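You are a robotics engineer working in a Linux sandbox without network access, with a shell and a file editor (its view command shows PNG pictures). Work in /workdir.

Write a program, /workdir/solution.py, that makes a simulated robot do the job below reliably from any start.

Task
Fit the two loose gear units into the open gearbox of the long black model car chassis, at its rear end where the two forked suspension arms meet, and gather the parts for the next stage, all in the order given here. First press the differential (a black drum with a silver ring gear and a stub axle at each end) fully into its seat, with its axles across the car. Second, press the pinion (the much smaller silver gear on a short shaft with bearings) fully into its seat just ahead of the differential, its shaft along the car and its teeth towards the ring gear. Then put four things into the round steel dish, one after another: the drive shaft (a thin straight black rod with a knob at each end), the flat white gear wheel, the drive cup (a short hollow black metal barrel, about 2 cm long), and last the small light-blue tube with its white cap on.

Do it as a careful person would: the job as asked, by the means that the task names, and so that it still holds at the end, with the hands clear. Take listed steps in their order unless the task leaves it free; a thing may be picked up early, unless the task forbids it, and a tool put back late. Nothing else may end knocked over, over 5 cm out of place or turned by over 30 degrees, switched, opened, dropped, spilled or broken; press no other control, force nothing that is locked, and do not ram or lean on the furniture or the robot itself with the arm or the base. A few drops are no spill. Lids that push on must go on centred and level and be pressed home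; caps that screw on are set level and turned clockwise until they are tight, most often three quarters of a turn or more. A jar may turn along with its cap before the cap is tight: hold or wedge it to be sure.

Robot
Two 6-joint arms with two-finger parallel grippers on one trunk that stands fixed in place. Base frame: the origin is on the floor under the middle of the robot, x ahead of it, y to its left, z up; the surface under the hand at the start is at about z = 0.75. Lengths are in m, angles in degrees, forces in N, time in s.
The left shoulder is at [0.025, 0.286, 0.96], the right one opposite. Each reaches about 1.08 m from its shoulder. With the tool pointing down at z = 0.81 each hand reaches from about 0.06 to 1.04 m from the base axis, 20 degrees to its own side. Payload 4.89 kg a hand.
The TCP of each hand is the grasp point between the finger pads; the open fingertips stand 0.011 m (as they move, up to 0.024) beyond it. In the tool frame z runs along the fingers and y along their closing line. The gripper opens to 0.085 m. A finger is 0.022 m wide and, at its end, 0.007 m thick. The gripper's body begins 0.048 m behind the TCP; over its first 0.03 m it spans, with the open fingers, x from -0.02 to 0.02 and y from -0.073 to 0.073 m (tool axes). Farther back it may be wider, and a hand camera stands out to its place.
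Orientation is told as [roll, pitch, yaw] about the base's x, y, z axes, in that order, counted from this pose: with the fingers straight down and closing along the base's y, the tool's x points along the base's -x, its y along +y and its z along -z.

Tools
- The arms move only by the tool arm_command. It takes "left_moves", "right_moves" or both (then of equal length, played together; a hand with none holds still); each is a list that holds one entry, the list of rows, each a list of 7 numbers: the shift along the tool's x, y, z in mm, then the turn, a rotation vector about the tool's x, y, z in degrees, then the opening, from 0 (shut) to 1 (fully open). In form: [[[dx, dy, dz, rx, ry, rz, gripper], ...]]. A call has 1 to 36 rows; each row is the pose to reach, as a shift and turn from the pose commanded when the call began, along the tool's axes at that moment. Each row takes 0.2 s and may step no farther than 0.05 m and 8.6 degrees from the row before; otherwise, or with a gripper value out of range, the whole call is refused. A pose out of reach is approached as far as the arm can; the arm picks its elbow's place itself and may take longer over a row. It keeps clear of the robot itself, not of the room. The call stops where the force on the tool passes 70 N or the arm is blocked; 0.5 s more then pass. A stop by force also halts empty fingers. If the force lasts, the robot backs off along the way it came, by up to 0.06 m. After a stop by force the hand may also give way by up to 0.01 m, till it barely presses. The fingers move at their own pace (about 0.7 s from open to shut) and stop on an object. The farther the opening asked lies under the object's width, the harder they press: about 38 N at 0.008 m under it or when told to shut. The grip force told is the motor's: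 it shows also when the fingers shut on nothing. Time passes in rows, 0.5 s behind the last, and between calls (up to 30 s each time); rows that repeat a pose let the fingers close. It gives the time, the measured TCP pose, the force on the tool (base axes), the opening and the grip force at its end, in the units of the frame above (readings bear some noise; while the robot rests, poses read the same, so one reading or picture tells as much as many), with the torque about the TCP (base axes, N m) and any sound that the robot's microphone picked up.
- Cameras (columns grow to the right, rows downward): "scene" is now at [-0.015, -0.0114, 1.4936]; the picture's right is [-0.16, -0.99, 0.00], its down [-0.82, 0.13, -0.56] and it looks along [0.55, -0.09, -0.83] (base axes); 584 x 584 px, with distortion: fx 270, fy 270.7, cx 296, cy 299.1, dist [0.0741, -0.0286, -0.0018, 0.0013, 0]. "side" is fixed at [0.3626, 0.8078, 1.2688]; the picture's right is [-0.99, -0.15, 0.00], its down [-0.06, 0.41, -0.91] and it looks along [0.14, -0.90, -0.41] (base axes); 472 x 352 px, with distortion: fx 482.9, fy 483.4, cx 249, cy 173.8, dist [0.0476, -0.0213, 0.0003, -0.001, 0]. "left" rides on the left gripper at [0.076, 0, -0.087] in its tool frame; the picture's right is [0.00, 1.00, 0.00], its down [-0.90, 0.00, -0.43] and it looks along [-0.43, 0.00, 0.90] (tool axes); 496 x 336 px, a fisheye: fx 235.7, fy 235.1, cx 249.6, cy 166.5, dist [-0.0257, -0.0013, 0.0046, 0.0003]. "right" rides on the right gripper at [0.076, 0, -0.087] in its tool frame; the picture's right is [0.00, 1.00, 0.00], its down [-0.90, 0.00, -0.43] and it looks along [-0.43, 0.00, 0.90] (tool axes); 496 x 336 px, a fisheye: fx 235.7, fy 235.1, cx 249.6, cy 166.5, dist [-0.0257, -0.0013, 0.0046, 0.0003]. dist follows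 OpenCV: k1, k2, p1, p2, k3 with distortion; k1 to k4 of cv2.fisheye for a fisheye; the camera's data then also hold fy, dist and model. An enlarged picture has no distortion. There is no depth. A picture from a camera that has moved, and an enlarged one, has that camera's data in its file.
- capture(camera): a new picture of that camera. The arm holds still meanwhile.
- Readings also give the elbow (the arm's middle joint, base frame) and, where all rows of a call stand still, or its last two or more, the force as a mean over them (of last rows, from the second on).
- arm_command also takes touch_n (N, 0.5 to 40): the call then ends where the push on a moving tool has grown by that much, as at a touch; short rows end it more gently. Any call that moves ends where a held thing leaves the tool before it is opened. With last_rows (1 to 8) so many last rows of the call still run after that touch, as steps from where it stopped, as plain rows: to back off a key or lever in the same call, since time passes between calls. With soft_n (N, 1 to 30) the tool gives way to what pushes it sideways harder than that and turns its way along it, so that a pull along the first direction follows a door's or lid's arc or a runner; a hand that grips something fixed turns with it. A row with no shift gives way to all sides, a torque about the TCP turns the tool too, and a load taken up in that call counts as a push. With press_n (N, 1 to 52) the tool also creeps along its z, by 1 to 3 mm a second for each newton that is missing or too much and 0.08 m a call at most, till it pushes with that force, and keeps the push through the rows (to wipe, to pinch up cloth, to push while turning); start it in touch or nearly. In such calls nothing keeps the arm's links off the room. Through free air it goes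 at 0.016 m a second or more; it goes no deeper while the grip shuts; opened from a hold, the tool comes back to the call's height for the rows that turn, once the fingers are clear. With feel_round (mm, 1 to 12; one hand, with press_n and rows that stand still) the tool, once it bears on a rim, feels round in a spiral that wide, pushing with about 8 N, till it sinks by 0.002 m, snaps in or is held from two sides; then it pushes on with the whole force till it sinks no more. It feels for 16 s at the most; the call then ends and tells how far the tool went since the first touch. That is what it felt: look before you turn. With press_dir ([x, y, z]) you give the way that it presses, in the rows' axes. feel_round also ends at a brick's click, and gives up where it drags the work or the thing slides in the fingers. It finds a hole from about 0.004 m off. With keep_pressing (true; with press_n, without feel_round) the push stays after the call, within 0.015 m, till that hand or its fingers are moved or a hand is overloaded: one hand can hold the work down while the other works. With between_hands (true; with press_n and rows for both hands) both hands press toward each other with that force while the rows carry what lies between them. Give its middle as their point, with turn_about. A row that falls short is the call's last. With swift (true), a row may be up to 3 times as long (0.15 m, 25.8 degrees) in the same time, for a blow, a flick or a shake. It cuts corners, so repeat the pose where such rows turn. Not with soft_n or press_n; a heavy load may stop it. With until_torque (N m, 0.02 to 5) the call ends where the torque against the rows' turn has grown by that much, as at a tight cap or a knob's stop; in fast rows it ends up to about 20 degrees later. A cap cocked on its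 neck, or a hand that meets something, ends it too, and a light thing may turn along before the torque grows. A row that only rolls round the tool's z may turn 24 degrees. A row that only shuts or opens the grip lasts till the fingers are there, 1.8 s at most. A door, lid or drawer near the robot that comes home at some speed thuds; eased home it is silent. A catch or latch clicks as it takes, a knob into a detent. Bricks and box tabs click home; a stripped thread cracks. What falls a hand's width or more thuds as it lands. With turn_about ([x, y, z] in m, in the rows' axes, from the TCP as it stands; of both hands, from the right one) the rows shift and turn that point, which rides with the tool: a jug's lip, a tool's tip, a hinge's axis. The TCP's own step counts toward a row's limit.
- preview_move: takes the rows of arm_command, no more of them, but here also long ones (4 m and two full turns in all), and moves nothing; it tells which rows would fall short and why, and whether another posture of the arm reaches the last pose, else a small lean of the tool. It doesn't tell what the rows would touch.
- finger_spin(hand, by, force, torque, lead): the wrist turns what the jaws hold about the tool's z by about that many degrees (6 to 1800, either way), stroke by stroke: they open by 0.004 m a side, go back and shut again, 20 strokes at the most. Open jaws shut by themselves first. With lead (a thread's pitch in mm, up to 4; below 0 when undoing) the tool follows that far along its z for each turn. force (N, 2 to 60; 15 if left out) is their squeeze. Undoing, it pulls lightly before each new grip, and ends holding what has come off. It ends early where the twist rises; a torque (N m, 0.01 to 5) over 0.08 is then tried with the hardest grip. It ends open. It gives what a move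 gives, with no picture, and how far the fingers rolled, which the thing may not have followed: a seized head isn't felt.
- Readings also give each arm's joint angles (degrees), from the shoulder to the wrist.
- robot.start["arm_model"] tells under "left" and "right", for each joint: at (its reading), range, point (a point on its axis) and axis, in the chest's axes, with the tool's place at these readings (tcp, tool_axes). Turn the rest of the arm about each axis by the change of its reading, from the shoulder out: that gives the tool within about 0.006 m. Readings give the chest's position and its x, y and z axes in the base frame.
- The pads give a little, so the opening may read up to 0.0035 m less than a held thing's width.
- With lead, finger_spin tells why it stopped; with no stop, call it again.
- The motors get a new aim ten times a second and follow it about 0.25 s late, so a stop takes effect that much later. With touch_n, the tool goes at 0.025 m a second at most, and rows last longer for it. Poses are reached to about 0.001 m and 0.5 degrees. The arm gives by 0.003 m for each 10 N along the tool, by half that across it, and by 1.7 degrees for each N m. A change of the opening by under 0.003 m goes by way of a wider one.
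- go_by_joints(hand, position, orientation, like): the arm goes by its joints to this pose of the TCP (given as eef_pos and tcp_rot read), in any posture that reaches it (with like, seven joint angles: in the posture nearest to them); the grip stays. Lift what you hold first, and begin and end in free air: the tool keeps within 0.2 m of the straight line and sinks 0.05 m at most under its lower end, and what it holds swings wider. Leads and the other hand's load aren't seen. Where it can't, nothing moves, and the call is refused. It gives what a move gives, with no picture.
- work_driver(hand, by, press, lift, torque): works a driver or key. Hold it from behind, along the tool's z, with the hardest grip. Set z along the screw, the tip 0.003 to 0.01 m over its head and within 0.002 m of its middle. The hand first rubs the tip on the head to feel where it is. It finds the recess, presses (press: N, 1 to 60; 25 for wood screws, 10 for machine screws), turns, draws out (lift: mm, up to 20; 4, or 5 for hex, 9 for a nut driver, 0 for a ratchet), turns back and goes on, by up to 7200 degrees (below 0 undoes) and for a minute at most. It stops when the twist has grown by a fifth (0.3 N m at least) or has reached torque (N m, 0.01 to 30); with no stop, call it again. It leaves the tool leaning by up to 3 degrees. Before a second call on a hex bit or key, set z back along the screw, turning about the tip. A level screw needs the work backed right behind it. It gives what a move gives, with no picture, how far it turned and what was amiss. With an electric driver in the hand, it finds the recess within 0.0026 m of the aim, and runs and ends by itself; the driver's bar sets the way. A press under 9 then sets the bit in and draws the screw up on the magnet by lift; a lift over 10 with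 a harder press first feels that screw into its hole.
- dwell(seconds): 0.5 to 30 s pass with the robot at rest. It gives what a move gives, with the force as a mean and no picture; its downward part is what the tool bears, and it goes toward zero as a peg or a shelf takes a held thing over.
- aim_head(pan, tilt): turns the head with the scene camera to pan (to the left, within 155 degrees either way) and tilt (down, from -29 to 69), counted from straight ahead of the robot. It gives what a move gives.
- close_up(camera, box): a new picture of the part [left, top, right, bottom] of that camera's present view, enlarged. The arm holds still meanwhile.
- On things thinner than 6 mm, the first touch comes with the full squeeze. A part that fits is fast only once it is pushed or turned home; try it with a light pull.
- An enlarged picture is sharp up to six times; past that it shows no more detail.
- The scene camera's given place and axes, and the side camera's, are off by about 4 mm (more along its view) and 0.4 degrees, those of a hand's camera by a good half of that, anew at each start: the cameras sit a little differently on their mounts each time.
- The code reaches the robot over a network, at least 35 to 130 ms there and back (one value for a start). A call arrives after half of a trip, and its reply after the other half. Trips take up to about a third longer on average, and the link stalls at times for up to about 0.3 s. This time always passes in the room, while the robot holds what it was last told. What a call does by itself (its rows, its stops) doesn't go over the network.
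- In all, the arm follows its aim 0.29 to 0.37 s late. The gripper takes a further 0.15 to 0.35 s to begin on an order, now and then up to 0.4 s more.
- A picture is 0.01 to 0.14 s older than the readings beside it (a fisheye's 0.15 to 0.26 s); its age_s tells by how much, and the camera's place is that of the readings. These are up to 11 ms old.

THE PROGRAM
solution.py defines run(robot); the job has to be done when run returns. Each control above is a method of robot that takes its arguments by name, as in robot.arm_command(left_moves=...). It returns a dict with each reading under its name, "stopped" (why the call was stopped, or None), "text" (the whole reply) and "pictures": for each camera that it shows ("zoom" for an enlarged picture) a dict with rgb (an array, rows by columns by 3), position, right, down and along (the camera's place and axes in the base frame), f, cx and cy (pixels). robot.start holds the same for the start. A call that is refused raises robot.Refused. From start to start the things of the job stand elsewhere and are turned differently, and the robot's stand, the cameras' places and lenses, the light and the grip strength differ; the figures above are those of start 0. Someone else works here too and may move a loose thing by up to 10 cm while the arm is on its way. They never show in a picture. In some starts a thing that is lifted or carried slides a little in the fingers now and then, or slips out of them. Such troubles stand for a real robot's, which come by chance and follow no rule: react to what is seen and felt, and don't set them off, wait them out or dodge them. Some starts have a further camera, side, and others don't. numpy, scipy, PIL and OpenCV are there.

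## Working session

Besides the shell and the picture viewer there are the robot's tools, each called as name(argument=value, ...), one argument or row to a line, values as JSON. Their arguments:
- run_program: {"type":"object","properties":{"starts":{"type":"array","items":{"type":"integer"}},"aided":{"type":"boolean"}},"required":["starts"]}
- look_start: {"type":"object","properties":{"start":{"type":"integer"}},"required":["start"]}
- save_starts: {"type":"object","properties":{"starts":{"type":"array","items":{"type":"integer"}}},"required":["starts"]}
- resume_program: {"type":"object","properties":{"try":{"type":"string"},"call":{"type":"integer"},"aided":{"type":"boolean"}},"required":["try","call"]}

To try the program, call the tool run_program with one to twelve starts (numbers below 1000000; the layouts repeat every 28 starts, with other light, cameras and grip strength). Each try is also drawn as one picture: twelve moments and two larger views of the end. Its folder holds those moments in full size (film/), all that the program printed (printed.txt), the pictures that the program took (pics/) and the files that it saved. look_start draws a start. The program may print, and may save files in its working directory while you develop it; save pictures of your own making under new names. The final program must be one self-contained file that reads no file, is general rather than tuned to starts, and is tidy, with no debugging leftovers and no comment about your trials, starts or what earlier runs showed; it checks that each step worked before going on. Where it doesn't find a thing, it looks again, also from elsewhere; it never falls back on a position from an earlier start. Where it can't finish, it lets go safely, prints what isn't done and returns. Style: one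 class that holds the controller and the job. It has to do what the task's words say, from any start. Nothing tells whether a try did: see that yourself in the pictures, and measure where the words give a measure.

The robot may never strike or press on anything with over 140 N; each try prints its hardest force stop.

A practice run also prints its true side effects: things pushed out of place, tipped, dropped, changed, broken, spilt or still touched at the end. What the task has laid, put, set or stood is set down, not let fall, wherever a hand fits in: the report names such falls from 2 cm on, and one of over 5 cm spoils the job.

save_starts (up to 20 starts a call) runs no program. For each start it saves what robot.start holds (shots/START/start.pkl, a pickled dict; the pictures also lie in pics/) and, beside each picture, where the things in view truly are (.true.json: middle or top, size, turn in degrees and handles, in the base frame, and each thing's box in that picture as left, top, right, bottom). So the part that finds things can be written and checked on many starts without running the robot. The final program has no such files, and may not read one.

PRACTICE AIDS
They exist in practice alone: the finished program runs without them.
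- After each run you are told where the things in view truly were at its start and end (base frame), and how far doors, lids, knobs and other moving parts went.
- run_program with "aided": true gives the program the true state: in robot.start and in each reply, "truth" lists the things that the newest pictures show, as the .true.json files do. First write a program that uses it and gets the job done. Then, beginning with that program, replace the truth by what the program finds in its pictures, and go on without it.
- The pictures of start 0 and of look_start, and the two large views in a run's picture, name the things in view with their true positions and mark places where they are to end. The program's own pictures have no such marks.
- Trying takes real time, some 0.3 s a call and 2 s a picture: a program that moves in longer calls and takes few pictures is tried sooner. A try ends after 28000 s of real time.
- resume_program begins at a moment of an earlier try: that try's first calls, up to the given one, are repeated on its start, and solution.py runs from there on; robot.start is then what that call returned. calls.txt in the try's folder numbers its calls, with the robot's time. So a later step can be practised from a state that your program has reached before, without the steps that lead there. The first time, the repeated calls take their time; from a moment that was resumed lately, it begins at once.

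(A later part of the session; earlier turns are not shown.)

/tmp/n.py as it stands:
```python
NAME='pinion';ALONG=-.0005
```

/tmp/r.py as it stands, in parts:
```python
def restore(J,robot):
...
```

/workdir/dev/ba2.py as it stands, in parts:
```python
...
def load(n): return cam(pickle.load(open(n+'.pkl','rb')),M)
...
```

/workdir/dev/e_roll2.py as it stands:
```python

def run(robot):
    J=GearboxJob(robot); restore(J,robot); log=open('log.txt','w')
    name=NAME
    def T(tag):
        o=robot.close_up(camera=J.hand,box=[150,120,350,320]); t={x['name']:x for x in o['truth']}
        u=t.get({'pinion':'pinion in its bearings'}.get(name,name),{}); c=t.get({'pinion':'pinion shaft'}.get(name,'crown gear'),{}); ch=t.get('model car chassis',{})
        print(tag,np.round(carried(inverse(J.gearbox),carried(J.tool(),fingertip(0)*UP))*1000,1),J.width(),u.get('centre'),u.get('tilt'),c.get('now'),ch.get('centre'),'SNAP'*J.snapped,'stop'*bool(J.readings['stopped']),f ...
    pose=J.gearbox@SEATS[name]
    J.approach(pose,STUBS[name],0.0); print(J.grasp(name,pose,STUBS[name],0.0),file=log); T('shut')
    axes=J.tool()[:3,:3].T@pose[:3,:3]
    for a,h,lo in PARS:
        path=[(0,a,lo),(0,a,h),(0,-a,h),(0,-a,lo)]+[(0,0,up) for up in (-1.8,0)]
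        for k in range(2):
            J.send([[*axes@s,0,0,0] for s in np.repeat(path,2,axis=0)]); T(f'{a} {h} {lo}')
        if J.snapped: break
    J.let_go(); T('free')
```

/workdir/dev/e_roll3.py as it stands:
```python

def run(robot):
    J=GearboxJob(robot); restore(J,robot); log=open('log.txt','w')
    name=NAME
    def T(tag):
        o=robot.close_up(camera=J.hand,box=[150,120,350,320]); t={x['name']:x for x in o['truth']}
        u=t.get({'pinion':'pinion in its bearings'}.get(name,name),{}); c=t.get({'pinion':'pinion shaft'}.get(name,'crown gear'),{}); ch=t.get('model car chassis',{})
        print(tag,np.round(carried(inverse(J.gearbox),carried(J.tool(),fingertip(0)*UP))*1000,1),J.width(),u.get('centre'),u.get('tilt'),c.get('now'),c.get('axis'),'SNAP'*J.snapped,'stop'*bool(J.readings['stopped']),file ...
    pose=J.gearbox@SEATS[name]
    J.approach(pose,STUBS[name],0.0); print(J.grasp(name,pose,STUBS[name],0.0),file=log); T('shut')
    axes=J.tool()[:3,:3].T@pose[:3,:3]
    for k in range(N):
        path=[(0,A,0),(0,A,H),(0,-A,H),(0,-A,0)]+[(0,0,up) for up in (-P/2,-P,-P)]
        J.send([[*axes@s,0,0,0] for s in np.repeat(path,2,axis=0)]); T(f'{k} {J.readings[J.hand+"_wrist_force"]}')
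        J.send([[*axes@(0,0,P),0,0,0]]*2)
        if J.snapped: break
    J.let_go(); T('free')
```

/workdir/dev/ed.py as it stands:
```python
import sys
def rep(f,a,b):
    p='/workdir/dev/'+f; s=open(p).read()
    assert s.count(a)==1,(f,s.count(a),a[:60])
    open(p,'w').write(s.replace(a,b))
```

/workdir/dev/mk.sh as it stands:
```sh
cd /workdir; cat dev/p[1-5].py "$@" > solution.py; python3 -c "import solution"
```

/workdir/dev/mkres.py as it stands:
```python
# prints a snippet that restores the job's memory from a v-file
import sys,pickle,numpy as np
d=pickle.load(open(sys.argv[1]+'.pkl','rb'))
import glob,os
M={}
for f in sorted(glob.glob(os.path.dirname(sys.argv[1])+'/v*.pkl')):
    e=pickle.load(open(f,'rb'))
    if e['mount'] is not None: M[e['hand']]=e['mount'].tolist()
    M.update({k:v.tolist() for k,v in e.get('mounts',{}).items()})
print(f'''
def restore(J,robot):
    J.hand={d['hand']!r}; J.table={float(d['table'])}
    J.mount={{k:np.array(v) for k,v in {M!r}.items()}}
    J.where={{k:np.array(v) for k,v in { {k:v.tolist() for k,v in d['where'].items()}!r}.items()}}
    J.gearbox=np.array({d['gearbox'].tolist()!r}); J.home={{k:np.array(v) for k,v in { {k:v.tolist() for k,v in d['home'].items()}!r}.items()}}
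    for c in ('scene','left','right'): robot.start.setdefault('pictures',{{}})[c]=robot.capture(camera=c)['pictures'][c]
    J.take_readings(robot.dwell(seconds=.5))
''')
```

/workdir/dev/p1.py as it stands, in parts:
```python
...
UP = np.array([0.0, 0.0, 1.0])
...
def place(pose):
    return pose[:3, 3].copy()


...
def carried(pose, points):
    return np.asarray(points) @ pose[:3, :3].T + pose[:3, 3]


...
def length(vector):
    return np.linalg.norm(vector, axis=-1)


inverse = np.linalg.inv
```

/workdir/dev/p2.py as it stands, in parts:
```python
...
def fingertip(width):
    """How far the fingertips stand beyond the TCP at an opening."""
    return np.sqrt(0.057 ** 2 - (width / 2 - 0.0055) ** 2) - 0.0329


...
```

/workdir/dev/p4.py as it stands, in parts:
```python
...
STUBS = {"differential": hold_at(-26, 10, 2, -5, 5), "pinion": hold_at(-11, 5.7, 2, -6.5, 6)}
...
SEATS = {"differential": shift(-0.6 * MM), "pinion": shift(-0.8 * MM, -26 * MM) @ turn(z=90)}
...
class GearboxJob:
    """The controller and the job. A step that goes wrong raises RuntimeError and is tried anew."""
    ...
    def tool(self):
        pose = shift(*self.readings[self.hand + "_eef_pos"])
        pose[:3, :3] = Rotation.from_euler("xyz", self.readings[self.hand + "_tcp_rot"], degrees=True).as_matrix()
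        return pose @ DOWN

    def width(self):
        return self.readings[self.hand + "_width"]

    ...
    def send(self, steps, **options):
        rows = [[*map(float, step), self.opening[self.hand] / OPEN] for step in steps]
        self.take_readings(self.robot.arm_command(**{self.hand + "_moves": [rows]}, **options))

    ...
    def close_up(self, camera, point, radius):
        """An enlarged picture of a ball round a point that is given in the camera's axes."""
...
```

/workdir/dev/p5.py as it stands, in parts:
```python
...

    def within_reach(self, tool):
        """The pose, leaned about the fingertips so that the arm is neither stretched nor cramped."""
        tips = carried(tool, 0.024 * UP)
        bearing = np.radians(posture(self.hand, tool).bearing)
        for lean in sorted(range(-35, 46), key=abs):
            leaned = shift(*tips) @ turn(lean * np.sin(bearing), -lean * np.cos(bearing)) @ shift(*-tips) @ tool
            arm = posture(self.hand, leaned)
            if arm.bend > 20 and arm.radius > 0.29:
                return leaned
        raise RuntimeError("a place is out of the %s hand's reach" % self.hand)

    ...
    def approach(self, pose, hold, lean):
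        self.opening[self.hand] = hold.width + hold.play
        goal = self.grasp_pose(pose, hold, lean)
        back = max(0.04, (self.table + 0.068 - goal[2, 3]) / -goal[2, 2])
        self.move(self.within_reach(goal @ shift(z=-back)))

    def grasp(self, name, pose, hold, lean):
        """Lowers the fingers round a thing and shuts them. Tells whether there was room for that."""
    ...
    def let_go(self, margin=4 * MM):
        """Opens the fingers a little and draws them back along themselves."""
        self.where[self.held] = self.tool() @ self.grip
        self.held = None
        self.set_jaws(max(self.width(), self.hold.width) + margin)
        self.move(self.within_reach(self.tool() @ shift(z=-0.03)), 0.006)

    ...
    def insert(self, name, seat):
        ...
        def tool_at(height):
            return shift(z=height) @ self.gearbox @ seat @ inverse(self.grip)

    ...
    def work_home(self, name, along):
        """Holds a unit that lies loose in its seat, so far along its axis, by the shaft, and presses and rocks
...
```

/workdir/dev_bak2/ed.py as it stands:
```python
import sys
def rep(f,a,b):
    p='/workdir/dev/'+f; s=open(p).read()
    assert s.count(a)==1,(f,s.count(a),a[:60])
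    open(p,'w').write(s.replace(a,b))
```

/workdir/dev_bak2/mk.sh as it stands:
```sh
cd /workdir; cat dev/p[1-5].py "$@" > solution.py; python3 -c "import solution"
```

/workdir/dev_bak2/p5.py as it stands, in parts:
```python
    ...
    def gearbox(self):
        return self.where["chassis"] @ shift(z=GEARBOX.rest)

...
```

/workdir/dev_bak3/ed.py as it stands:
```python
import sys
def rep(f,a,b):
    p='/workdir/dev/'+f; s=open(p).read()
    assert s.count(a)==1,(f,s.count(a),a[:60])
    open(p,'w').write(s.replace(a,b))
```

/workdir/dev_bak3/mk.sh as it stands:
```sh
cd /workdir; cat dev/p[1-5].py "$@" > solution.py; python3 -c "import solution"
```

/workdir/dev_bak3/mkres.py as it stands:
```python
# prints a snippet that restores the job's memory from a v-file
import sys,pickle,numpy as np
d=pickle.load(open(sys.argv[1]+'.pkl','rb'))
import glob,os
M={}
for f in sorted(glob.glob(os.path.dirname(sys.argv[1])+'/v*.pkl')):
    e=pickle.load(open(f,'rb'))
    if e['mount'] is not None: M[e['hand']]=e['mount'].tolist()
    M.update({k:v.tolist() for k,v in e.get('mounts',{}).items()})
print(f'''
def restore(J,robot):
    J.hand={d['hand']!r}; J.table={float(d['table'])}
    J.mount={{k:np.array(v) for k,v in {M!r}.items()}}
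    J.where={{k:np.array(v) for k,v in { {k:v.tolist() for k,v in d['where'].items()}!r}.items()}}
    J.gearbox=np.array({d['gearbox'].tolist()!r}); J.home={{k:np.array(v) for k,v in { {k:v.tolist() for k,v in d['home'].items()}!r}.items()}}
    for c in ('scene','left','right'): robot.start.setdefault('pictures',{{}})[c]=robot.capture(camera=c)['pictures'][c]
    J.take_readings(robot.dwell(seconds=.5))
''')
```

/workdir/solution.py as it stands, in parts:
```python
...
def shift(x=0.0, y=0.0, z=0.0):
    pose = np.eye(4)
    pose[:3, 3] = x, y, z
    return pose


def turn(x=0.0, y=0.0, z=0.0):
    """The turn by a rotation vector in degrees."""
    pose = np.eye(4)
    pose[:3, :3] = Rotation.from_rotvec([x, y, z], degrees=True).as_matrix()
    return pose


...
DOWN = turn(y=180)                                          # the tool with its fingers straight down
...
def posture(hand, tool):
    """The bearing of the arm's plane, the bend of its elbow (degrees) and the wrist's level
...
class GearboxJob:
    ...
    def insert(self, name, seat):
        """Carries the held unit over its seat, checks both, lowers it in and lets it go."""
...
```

```bash
cd /workdir; for d in runs/029_* runs/023_*; do grep -A3 "check_grip" $d/log.txt | grep fit | awk '{printf "%s/%s ", $(NF-5)$(NF-4), $NF} END{print ""}' | grep -oE "p-?[0-9.]+|/[0-9.]+" | tr '\n' ' '; echo; done | head -0; for d in runs/029_* runs/023_*; do echo -n "$d "; grep -m1 -A3 "check_grip" $d/log.txt | grep fit | sed -E 's/.* (p-?[0-9.]+) .* ([0-9.]+)$/\1\/\2/' | tr '\n' ' '; echo; done; awk '$1>=76 && $1<215' runs/029_start78/log.txt | grep -A4 check_grip | cut -c1-160; python3 - <<'E'
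import sys; sys.path.insert(0,'/workdir')
from solution import *
import pickle,glob
for x,z,l in ((.9308,.819,9.8),(.9307,.8138,9.8),(.931,.8195,9.8)):
    print(posture('left',shift(x,.0152,z)@turn(y=-l)@DOWN))
s=pickle.load(open(glob.glob('shots/*/start.pkl')[0],'rb')); m=s['arm_model']['left']
print([j['range'] for j in (m['joints'] if isinstance(m,dict) else m)])
E
```

```text
runs/029_start100 p4.2/0.66 p4.2/0.68 p4.2/0.68 
runs/029_start101 p3.5/0.62 p3.6/0.61 p3.6/0.62 
runs/029_start102 p0.7/0.68 p0.7/0.69 p0.7/0.68 
runs/029_start27 p1.1/0.72 p1.3/0.74 p0.9/0.67 
runs/029_start36 p0.1/0.65 p0.2/0.66 p0.1/0.65 
runs/029_start41 p0.7/0.65 p0.7/0.64 p0.7/0.65 
runs/029_start43 p0.4/0.63 p0.4/0.63 p0.4/0.63 
runs/029_start44 p1.0/0.70 p1.1/0.66 p1.0/0.70 
runs/029_start45 p3.0/0.62 p3.1/0.63 p3.0/0.61 
runs/029_start46 p0.6/0.59 p0.6/0.61 p0.5/0.60 
runs/029_start54 p10.7/0.60 p10.7/0.61 p8.3/0.58 
runs/029_start78 p10.0/0.77 p10.0/0.75 p9.9/0.76 
runs/023_start10 p3.3/0.62 p3.4/0.63 p3.3/0.62 
runs/023_start19 p9.4/0.63 p9.6/0.63 p9.3/0.60 
runs/023_start20 p1.2/0.66 p1.2/0.67 p1.1/0.67 
runs/023_start9 p1.0/0.63 p0.9/0.64 p0.9/0.62 
  87.7   look v09 check_grip believed [942.5  15.2 805.3] h0.9 p-0.3
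  87.7     fit [-5.1 -0.  19. ] h-179.9 p10.0 d [ 1.6 -0.  -2.9] 0.77
  87.7     fit [-5.  -0.  18.9] h-179.8 p10.0 d [ 1.7 -0.  -3. ] 0.75
  87.7     fit [-5.1 -0.  19. ] h-179.8 p9.9 d [ 1.5 -0.  -2.9] 0.76
  93.1     ! [930.8  15.2 819. ] F [-0.2, 0.1, -1.2] w 0.0241 ['left hand out of reach, approached as far as the arm can: row 3 (row 3: joint 3 at its end (1 is
--
 190.6   look v18 check_grip believed [941.8  15.4 805.7] h0.7 p-0.0
 190.6     fit [-5.9 -0.  19.8] h-179.6 p10.6 d [ 1.3 -0.  -2.5] 0.78
 190.6     fit [-6.3 -0.  20.2] h-179.7 p10.9 d [ 0.9 -0.  -2.1] 0.72
 190.6     fit [-6.  -0.  19.9] h-179.6 p10.3 d [ 1.2 -0.  -2.5] 0.76
 192.4     settle [930.5  15.2 820. ] h-179.4 p-10.5 w 0.0239 miss [ 0.2  0.2 -0.5]
Posture(bearing=np.float64(-17.6629083212761), bend=np.float64(0.0), radius=np.float64(0.9231005539162958))
Posture(bearing=np.float64(-17.664811946398352), bend=np.float64(0.0), radius=np.float64(0.9230106829177719))
Posture(bearing=np.float64(-17.659102234582797), bend=np.float64(0.0), radius=np.float64(0.9232803021623786))Traceback (most recent call last):
  File "<stdin>", line 7, in <module>
KeyError: 'joints'
```

```bash
cd /workdir; cat > /tmp/e.py <<'E'
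import sys; sys.path.insert(0,'dev')
from ed import rep
rep('p5.py','''    def within_reach(self, tool):
        """The pose, leaned about the fingertips so that the arm is neither stretched nor cramped."""''','''    def within_reach(self, tool, bend=20):
        """The pose, leaned about the fingertips so that the elbow keeps that bend and the arm isn't cramped."""''')
rep('p5.py','if arm.bend > 20 and','if arm.bend > bend and')
rep('p5.py','            return shift(z=height) @ self.gearbox @ seat @ inverse(self.grip)','            return self.within_reach(shift(z=height) @ self.gearbox @ seat @ inverse(self.grip), 12)')
rep('p5.py','''                self.where[self.held] = self.tool() @ self.grip
                self.held = None
                break
''','''                lost = self.tool() @ self.grip      # a moving hand stops well past the place of a fall
                back = place(self.where[self.held]) - place(lost)
                self.where[self.held] = shift(*back * 0.05 / max(length(back), 0.05)) @ lost
                self.held = None
                break
''')
E
python3 /tmp/e.py; grep -B6 -A6 "work_home" runs/029_start27/log.txt | grep -E "work_home|set_jaws|settle"; grep -A6 "work_home" runs/029_start54/log.txt | grep -E "work_home|set_jaws|settle"; grep -E "look" runs/029_start27/log.txt | awk '$1>265 && $1<285'; grep -E " 27[0-9]\.[0-9] s" runs/029_start27/calls.txt
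```

```text
 274.3 work_home pinion 0.00019909270271076251 right
 284.6     settle [842.1 -78.5 817.8] h-89.2 p-0.0 w 0.0117 miss [-0.1  0.3  0. ]
 291.6     settle [842.4 -78.5 803.8] h-89.2 p-0.0 w 0.0117 miss [-0.1  0.   0. ]
 293.5     set_jaws [842.4 -78.5 803.9] h-89.2 p-0.0 w 0.0061
 376.9     set_jaws [843.2 -79.1 802.7] h-89.2 p-0.1 w 0.0101
 411.9 work_home pinion -0.0015790181276658516 right
 421.2     settle [843.9 -79.5 817.1] h-89.2 p0.1 w 0.0111 miss [ 0.5 -0.   0.5]
 425.4     settle [843.8 -79.5 804.1] h-89.2 p-0.2 w 0.0111 miss [ 0.5  0.1 -0.5]
 427.5     set_jaws [843.8 -79.5 804.1] h-89.2 p-0.2 w 0.0057
 486.6     set_jaws [844.7 -76.6 804.3] h-89.1 p0.1 w 0.0101
 282.1 work_home pinion -0.00034857879512149165 right
 291.7     settle [887.8 -51.3 816.7] h-93.5 p-0.3 w 0.0116 miss [ 0.3 -0.4  0.9]
 296.0     settle [887.5 -50.9 803.6] h-93.8 p-0.0 w 0.0116 miss [-0.1 -0.1 -0. ]
 297.7     set_jaws [887.5 -50.9 803.5] h-93.8 p-0.0 w 0.006
 382.0     set_jaws [887.2 -50.5 803.6] h-93.8 p-0.0 w 0.0101
 416.1 work_home pinion 0.0002060730210823869 right
 426.0     settle [887.8 -51.  817.7] h-93.1 p0.1 w 0.0111 miss [ 0.6 -0.3 -0.2]
 431.9     settle [887.6 -50.1 803.4] h-93.1 p0.1 w 0.0111 miss [-0.3 -0.1  0.1]
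 433.6     set_jaws [887.6 -50.2 803.4] h-93.1 p0.1 w 0.0053
 517.9     set_jaws [887.3 -50.4 804.6] h-93.1 p0.1 w 0.0099
 266.0   look v29 examine
 268.9   look v30 trace
 274.3   look v31 trace
158 273.3 s arm_command
159 274.3 s dwell
160 274.3 s close_up
```

```bash
cd /workdir; python3 - <<'E'
s=open('dev/e_roll2.py').read()
a=s.index('    for a,h,lo in PARS')
s=s[:a]+'''    def go(path): J.send([[*axes@s,0,0,0] for s in np.repeat(path,2,axis=0)])
    def press(P,tag,x=0):
        go([(x,0,0),(x,0,-P/2),(x,0,-P),(x,0,-P)]); t=T(f'{tag} {J.readings[J.hand+"_wrist_force"]}'); go([(0,0,P),(-x,0,P)]); return t
    go([(0,0,1.5),(X0,0,1.5),(X0,0,0)])
    for k in range(N):
        go([(0,A,0),(0,A,H),(0,-A,H),(0,-A,0),(0,0,0)])
        if press(3.6,k)<16:
            for P,x in TESTS:
                if not J.snapped: press(P,f'  P{P} x{x}',x)
        if J.snapped: break
    J.let_go(); T('free')
'''
s=s.replace("ch.get('centre'),","c.get('axis'),").replace("file=log,flush=True)\n    pose","file=log,flush=True); return u['tilt']\n    pose")
open('dev/e_roll3.py','w').write(s)
E
python3 dev/mkres.py runs/029_start27/v31 > /tmp/r.py
echo "NAME='pinion';N=20;A=1.2;H=1.4;X0=-.8;TESTS=[(3.6,0),(3.6,.5),(3.6,1),(3.6,1.5),(3.6,2),(4.5,0),(4.5,1)]" > /tmp/n.py; sh dev/mk.sh /tmp/r.py /tmp/n.py dev/e_roll3.py
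```

```text
(no output)
```

resume_program(
  try="029_start27",
  call=160,
  aided=true,
)

```text
start 27: the program ran to its end; ended at 321 s after 32 calls; force stops 0; side effects: none; picture: runs/030_start27/film.png
truly, at the start (base frame, m): model car chassis middle [0.843, -0.221, 0.766], turned -179.0 degrees; drive shaft middle [0.468, -0.317, 0.753], turned 52.0 degrees; steel parts dish middle [0.443, -0.025, 0.76], turned -76.0 degrees; spur gear middle [0.302, -0.241, 0.752], turned -154.0 degrees; drive cup middle [0.754, 0.082, 0.756], turned 47.0 degrees; thread lock tube middle [0.679, 0.188, 0.756], turned 39.0 degrees; white cap middle [0.66, 0.211, 0.758], turned 39.0 degrees; cocktail stick middle [0.723, 0.192, 0.751], turned -18.0 degrees; model rear wing middle [0.69, -0.45, 0.781], turned -6.0 degrees; cocktail stick middle [0.785, 0.225, 0.751], turned -59.0 degrees; cocktail stick middle [0.8, 0.23, 0.751], turned -50.0 degrees; gearbox cover middle [0.688, -0.232, 0.761], turned 176.0 degrees; small screwdriver middle [0.585, 0.264, 0.758], turned 7.0 degrees; 3 mm silver hex key middle [0.562, 0.309, 0.751], turned -10.0 degrees; art brush middle [0.615, 0.38, 0.755], turned 2.0 degrees; grease pot lid middle [0.75, 0.42, 0.779], turned -80.0 degrees
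truly, at the end (base frame, m): model car chassis middle [0.844, -0.221, 0.766], turned -179.0 degrees; drive shaft middle [0.468, -0.317, 0.753], turned 52.0 degrees; steel parts dish middle [0.443, -0.025, 0.76], turned -76.0 degrees; spur gear middle [0.302, -0.241, 0.752], turned -154.0 degrees; drive cup middle [0.754, 0.082, 0.756], turned 47.0 degrees; thread lock tube middle [0.679, 0.188, 0.756], turned 39.0 degrees; pinion in its bearings middle [0.843, -0.061, 0.783], turned -179.0 degrees; pinion shaft middle [0.843, -0.06, 0.783], turned to -150.4 degrees (shut 0.0, open 360.0); crown gear middle [0.847, -0.035, 0.782], turned to 7.6 degrees (shut 0.0, open 360.0); left suspension arm middle [0.889, -0.032, 0.777], turned to -0.0 degrees (shut 0.0, open 22.0); right suspension arm middle [0.793, -0.031, 0.779], turned to -0.0 degrees (shut 0.0, open 22.0); black screw middle [0.703, -0.053, 0.752], turned 130.0 degrees; black screw middle [0.7, -0.09, 0.752], turned 176.0 degrees; black screw middle [0.7, -0.067, 0.752], turned 176.0 degrees; black screw middle [0.7, -0.115, 0.752], turned 176.0 degrees; gearbox cover middle [0.688, -0.232, 0.761], turned 176.0 degrees
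truly, parts that move: parts scale tare button slides from 0 (shut) to 2 (open) mm: -0 at the start, -0 to -0 on the way, -0 at the end; tester switch slides from 0 (shut) to 10 (open) mm: 0 at the start, 0 to 0 on the way, 0 at the end; shock absorber rod slides from 0 (shut) to 11 (open) mm: -0 at the start, -0 to -0 on the way, -0 at the end; left suspension arm turns from 0 (shut) to 22 (open) degrees: -0 at the start, -0 to -0 on the way, -0 at the end; right suspension arm turns from 0 (shut) to 22 (open) degrees: -0 at the start, -0 to -0 on the way, -0 at the end; crown gear turns from 0 (shut) to 360 (open) degrees: -0 at the start, -0 to 7.7 on the way, 7.6 at the end; pinion shaft turns from 0 (shut) to 360 (open) degrees: -0 at the start, -150.4 to -0 on the way, -150.4 at the end; grub screw turns from 0 (shut) to 400 (open) degrees: -0 at the start, -0 to -0 on the way, -0 at the end
```

```bash
cd /workdir; cat runs/030_*/log.txt
```

```text
True
shut [ -0.5 -43.7  -1.7] 0.0059 [0.842, -0.061, 0.782] 150 -0.0 [0.03, -1.0, 0.0]  
0 [-1.1, -0.4, 5.5] [  0.6 -44.6  -2.2] 0.0055 [0.843, -0.062, 0.782] 122 -28.4 [0.02, -1.0, 0.0]  
1 [-0.5, -0.6, 5.7] [ -0.2 -43.9  -2.1] 0.0055 [0.843, -0.061, 0.782] 102 -48.2 [0.02, -1.0, 0.0]  
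2 [-0.4, 0.1, 5.6] [ -0.5 -44.2  -2.1] 0.0055 [0.842, -0.061, 0.782] 31 -119.0 [0.02, -1.0, 0.0]  
3 [-1.0, -1.1, 6.2] [  0.2 -43.6  -1.7] 0.0055 [0.843, -0.06, 0.782] 0 -150.3 [0.02, -1.0, 0.0] SNAP 
free [ -0.2 -43.9  28.9] 0.0102 [0.843, -0.061, 0.783] 0 -150.4 [0.02, -1.0, 0.0] SNAP 
```

```bash
cd /workdir; grep -E "check_grip|press" runs/029_start43/log.txt; t=$(grep "press pinion" runs/029_start43/log.txt | awk '{print $1}'); grep " $t s" runs/029_start43/calls.txt; cat > dev/e_force.py <<'E'

def run(robot):
    J=GearboxJob(robot); restore(J,robot); log=open('log.txt','w')
    name='pinion'
    pose=J.gearbox@SEATS[name]
    J.approach(pose,STUBS[name],0.0); J.grasp(name,pose,STUBS[name],0.0)
    for n in np.arange(2,8.1,.5):
        J.send(np.zeros((10,6)),press_n=float(n))
        print(n,J.readings[J.hand+'_wrist_force'],np.round(carried(inverse(J.gearbox),carried(J.tool(),fingertip(0)*UP))*1000,1),J.snapped,[l for l in J.readings['text'].split('\n') if not l.startswith(('left_','right_','chest','head '))],file=log,flush=True)
        if J.snapped: break
    J.let_go()
E
```

```text
  74.4   look v09 check_grip believed [841.8 -34.7 805.1] h0.3 p0.1
  95.8 press differential right
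 165.1   look v16 check_grip believed [843.  -60.5 805.9] h90.7 p-0.1
 181.7 press pinion right
98 181.7 s arm_command
```

```bash
cd /workdir; python3 dev/mkres.py runs/029_start43/v16 > /tmp/r.py; sh dev/mk.sh /tmp/r.py dev/e_force.py
```

```text
(no output)
```

resume_program(
  try="029_start43",
  call=98,
)

```text
start 43: the program ran to its end; ended at 201 s after 13 calls; force stops 0; side effects: none; picture: runs/031_start43/film.png
truly, at the start (base frame, m): model car chassis middle [0.843, -0.221, 0.766], turned -179.0 degrees; drive shaft middle [0.404, -0.205, 0.753], turned -171.0 degrees; steel parts dish middle [0.417, -0.04, 0.76], turned -68.0 degrees; spur gear middle [0.293, -0.27, 0.752], turned -162.0 degrees; drive cup middle [0.754, 0.082, 0.756], turned 47.0 degrees; thread lock tube middle [0.679, 0.188, 0.756], turned 39.0 degrees; model rear wing middle [0.69, -0.45, 0.781], turned -6.0 degrees; gearbox cover middle [0.688, -0.232, 0.761], turned 176.0 degrees; small screwdriver middle [0.585, 0.264, 0.758], turned 7.0 degrees; white cap middle [0.66, 0.211, 0.758], turned 39.0 degrees; wheel nut middle [0.515, -0.515, 0.78], turned -70.0 degrees; pinion shaft middle [0.55, 0.001, 0.756], turned to -0.0 degrees (shut 0.0, open 360.0); pinion in its bearings middle [0.55, 0.0, 0.756], turned 180.0 degrees; 3 mm silver hex key middle [0.562, 0.309, 0.751], turned -10.0 degrees; 2 mm black hex key middle [0.65, 0.025, 0.751], turned -102.0 degrees; crown gear middle [0.567, -0.1, 0.765], turned to -0.0 degrees (shut 0.0, open 360.0)
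truly, at the end (base frame, m): model car chassis middle [0.843, -0.22, 0.766], turned -179.0 degrees; drive shaft middle [0.404, -0.205, 0.753], turned -171.0 degrees; steel parts dish middle [0.417, -0.04, 0.76], turned -68.0 degrees; spur gear middle [0.293, -0.27, 0.752], turned -162.0 degrees; drive cup middle [0.754, 0.082, 0.756], turned 47.0 degrees; thread lock tube middle [0.679, 0.188, 0.756], turned 39.0 degrees; pinion in its bearings middle [0.842, -0.06, 0.782], turned -179.0 degrees; pinion shaft middle [0.842, -0.059, 0.782], turned to -0.6 degrees (shut 0.0, open 360.0); crown gear middle [0.845, -0.034, 0.782], turned to 21.2 degrees (shut 0.0, open 360.0); right suspension arm middle [0.792, -0.03, 0.779], turned to -0.0 degrees (shut 0.0, open 22.0); left suspension arm middle [0.888, -0.03, 0.777], turned to -0.0 degrees (shut 0.0, open 22.0); black screw middle [0.703, -0.053, 0.752], turned 130.0 degrees; black screw middle [0.7, -0.09, 0.752], turned 176.0 degrees; black screw middle [0.7, -0.067, 0.752], turned 176.0 degrees; black screw middle [0.7, -0.115, 0.752], turned 176.0 degrees; gearbox cover middle [0.688, -0.232, 0.761], turned 176.0 degrees
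truly, parts that move: pinion shaft turns from 0 (shut) to 360 (open) degrees: -0 at the start, -0.6 to -0 on the way, -0.6 at the end; crown gear turns from 0 (shut) to 360 (open) degrees: -0 at the start, -0 to 21.2 on the way, 21.2 at the end; parts scale tare button slides from 0 (shut) to 2 (open) mm: -0 at the start, -0 to -0 on the way, -0 at the end; shock absorber rod slides from 0 (shut) to 11 (open) mm: -0 at the start, -0 to -0 on the way, -0 at the end; tester switch slides from 0 (shut) to 10 (open) mm: 0 at the start, 0 to 0 on the way, 0 at the end; left suspension arm turns from 0 (shut) to 22 (open) degrees: -0 at the start, -0 to -0 on the way, -0 at the end; right suspension arm turns from 0 (shut) to 22 (open) degrees: -0 at the start, -0 to -0 on the way, -0 at the end
```

```bash
cd /workdir; cut -c1-200 runs/031_*/log.txt
```

```text
2.0 [-0.6, -0.5, 1.5] [ -1.  -43.2  -3. ] True ['time: 197.7', "right joints allow a turn about the tool's z of: [250.0, -100.0]", 'heard: snap']
```

```bash
cd /workdir; ls runs | tail -3; grep -n "def work_home" -A32 dev/p5.py; cat > dev/e_wh.py <<'E'

def run(robot):
    J=GearboxJob(robot); restore(J,robot); log=open('log.txt','w')
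    name=NAME
    def T(tag):
        o=robot.close_up(camera=J.hand,box=[150,120,350,320]); t={x['name']:x for x in o['truth']}
        u=t.get({'pinion':'pinion in its bearings'}.get(name,name),{}); c=t.get({'pinion':'pinion shaft'}.get(name,'crown gear'),{}); d=t.get('crown gear',{})
        print(tag,np.round(carried(inverse(J.gearbox),carried(J.tool(),fingertip(0)*UP))*1000,1),J.width(),u.get('centre'),d.get('centre'),u.get('tilt'),c.get('now'),c.get('axis'),'SNAP'*bool(J.snapped),'stop'*bool(J.readings['stopped']),file=log,flush=True)
    sd=J.send
    def send(steps,**k):
        sd(steps,**k)
        if J.held and len(steps) in (12,16): T(J.readings['time'])
    J.send=send
    J.work_home(name,ALONG); T('end')
E
python3 dev/mkres.py runs/029_start27/v31 > /tmp/r.py; echo "NAME='pinion';ALONG=.0012" > /tmp/n.py; sh dev/mk.sh /tmp/r.py /tmp/n.py dev/e_wh.py
```

```text
029_start78
030_start27
031_start43
321:    def work_home(self, name, along):
322-        """Holds a unit that lies loose in its seat, so far along its axis, by the shaft, and presses and rocks
323-        it by turns. The bearings roll on a little along the seat's walls each time, till they snap in."""
324-        pose = self.gearbox @ SEATS[name] @ shift(min(along, 0))
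325-        self.approach(pose, STUBS[name], 0.0)
326-        if not self.grasp(name, pose, STUBS[name], 0.0):
327-            raise RuntimeError("there is no room for the fingers at the %s" % name)
328-        axes = self.tool()[:3, :3].T @ pose[:3, :3]
329-        pressing = (-1.8, -3.6, -3.6, 0)        # a harder push on the shaft would lever the unit out
330-        centring = [(0, 0, 1.5)] + [(-along / MM, 0, up) for up in (1.5, *pressing)]
331-        rocking = [(0, 1.2, 0), (0, 1.2, 1.4), (0, -1.2, 1.4), (0, -1.2, 0)] + [(0, 0, up) for up in pressing]
332-        for path in [centring] + 16 * [rocking]:
333-            self.send([[*axes @ step, 0, 0, 0] for step in np.repeat(path, 2, axis=0)])
334-            if self.snapped or self.readings["stopped"] or self.width() < 0.7 * self.hold.width:
335-                break
336-        else:
337-            self.snapped |= self.resists_pull()
338-        self.let_go()
339-
340-    def resists_pull(self):
341-        """Lifts the held unit a little and tells whether the chassis hangs on it."""
342-        start = self.tool()
343-        self.move(shift(z=3 * MM) @ start, 0.001)
344-        load = -np.mean([self.robot.dwell(seconds=2)[self.hand + "_wrist_force"][2] for _ in range(5)])
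345-        self.move(start, 0.001)
346-        return bool(load > 2)
347-
348-    # ------------------------------------------------------------ the dish
349-
350-    def gather(self, name):
351-        """Lays one thing in its own spot in the dish."""
352-        centre = place(self.find("dish"))
353-        if self.in_dish(self.find(name)):
```

resume_program(
  try="029_start27",
  call=160,
  aided=true,
)

```text
start 27: the program ran to its end; ended at 319 s after 28 calls; force stops 0; side effects: none; picture: runs/032_start27/film.png
truly, at the start (base frame, m): model car chassis middle [0.843, -0.221, 0.766], turned -179.0 degrees; drive shaft middle [0.468, -0.317, 0.753], turned 52.0 degrees; steel parts dish middle [0.443, -0.025, 0.76], turned -76.0 degrees; spur gear middle [0.302, -0.241, 0.752], turned -154.0 degrees; drive cup middle [0.754, 0.082, 0.756], turned 47.0 degrees; thread lock tube middle [0.679, 0.188, 0.756], turned 39.0 degrees; white cap middle [0.66, 0.211, 0.758], turned 39.0 degrees; cocktail stick middle [0.723, 0.192, 0.751], turned -18.0 degrees; model rear wing middle [0.69, -0.45, 0.781], turned -6.0 degrees; cocktail stick middle [0.785, 0.225, 0.751], turned -59.0 degrees; cocktail stick middle [0.8, 0.23, 0.751], turned -50.0 degrees; gearbox cover middle [0.688, -0.232, 0.761], turned 176.0 degrees; small screwdriver middle [0.585, 0.264, 0.758], turned 7.0 degrees; 3 mm silver hex key middle [0.562, 0.309, 0.751], turned -10.0 degrees; art brush middle [0.615, 0.38, 0.755], turned 2.0 degrees; grease pot lid middle [0.75, 0.42, 0.779], turned -80.0 degrees
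truly, at the end (base frame, m): model car chassis middle [0.844, -0.222, 0.766], turned -179.0 degrees; drive shaft middle [0.468, -0.317, 0.753], turned 52.0 degrees; steel parts dish middle [0.443, -0.025, 0.76], turned -76.0 degrees; spur gear middle [0.302, -0.241, 0.752], turned -154.0 degrees; drive cup middle [0.754, 0.082, 0.756], turned 47.0 degrees; thread lock tube middle [0.679, 0.188, 0.756], turned 39.0 degrees; pinion in its bearings middle [0.844, -0.062, 0.782], turned -180.0 degrees; pinion shaft middle [0.844, -0.061, 0.782], turned to -149.8 degrees (shut 0.0, open 360.0); crown gear middle [0.847, -0.036, 0.782], turned to 9.3 degrees (shut 0.0, open 360.0); left suspension arm middle [0.89, -0.032, 0.777], turned to -0.0 degrees (shut 0.0, open 22.0); right suspension arm middle [0.794, -0.032, 0.779], turned to -0.0 degrees (shut 0.0, open 22.0); black screw middle [0.703, -0.053, 0.752], turned 130.0 degrees; black screw middle [0.7, -0.09, 0.752], turned 176.0 degrees; black screw middle [0.7, -0.067, 0.752], turned 176.0 degrees; black screw middle [0.7, -0.115, 0.752], turned 176.0 degrees; gearbox cover middle [0.688, -0.232, 0.761], turned 176.0 degrees
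truly, parts that move: pinion shaft turns from 0 (shut) to 360 (open) degrees: -0.1 at the start, -149.8 to -0.1 on the way, -149.8 at the end; crown gear turns from 0 (shut) to 360 (open) degrees: 7.7 at the start, 7.7 to 9.3 on the way, 9.3 at the end; left suspension arm turns from 0 (shut) to 22 (open) degrees: -0 at the start, -0 to -0 on the way, -0 at the end; right suspension arm turns from 0 (shut) to 22 (open) degrees: -0 at the start, -0 to -0 on the way, -0 at the end; grub screw turns from 0 (shut) to 400 (open) degrees: -0 at the start, -0 to -0 on the way, -0 at the end
```

```bash
cd /workdir; cat $(ls -d runs/0* | tail -1)/log.txt
```

```text
294.7 [ -0.2 -44.1  -1.8] 0.0055 [0.843, -0.062, 0.782] [0.846, -0.035, 0.782] 129 -20.3 [0.01, -1.0, -0.01]  
298.7 [  0.5 -44.2  -1.8] 0.0055 [0.843, -0.062, 0.782] [0.847, -0.035, 0.782] 116 -34.1 [0.01, -1.0, -0.01]  
302.6 [ -0.5 -44.5  -2.1] 0.0055 [0.843, -0.062, 0.782] [0.846, -0.035, 0.782] 90 -59.4 [0.01, -1.0, -0.01]  
306.6 [ -0.2 -44.   -2. ] 0.0055 [0.843, -0.061, 0.782] [0.846, -0.035, 0.782] 60 -89.4 [0.01, -1.0, -0.01]  
310.6 [ -1.1 -44.8  -1.9] 0.0055 [0.842, -0.062, 0.782] [0.846, -0.035, 0.782] 29 -120.4 [0.01, -1.0, -0.01]  
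314.5 [  0.4 -44.7  -1.5] 0.0055 [0.844, -0.062, 0.782] [0.847, -0.036, 0.782] 0 -149.8 [0.0, -1.0, 0.0] SNAP 
end [  0.2 -44.8  27.9] 0.01 [0.844, -0.062, 0.782] [0.847, -0.036, 0.782] 0 -149.8 [0.0, -1.0, 0.0] SNAP 
```

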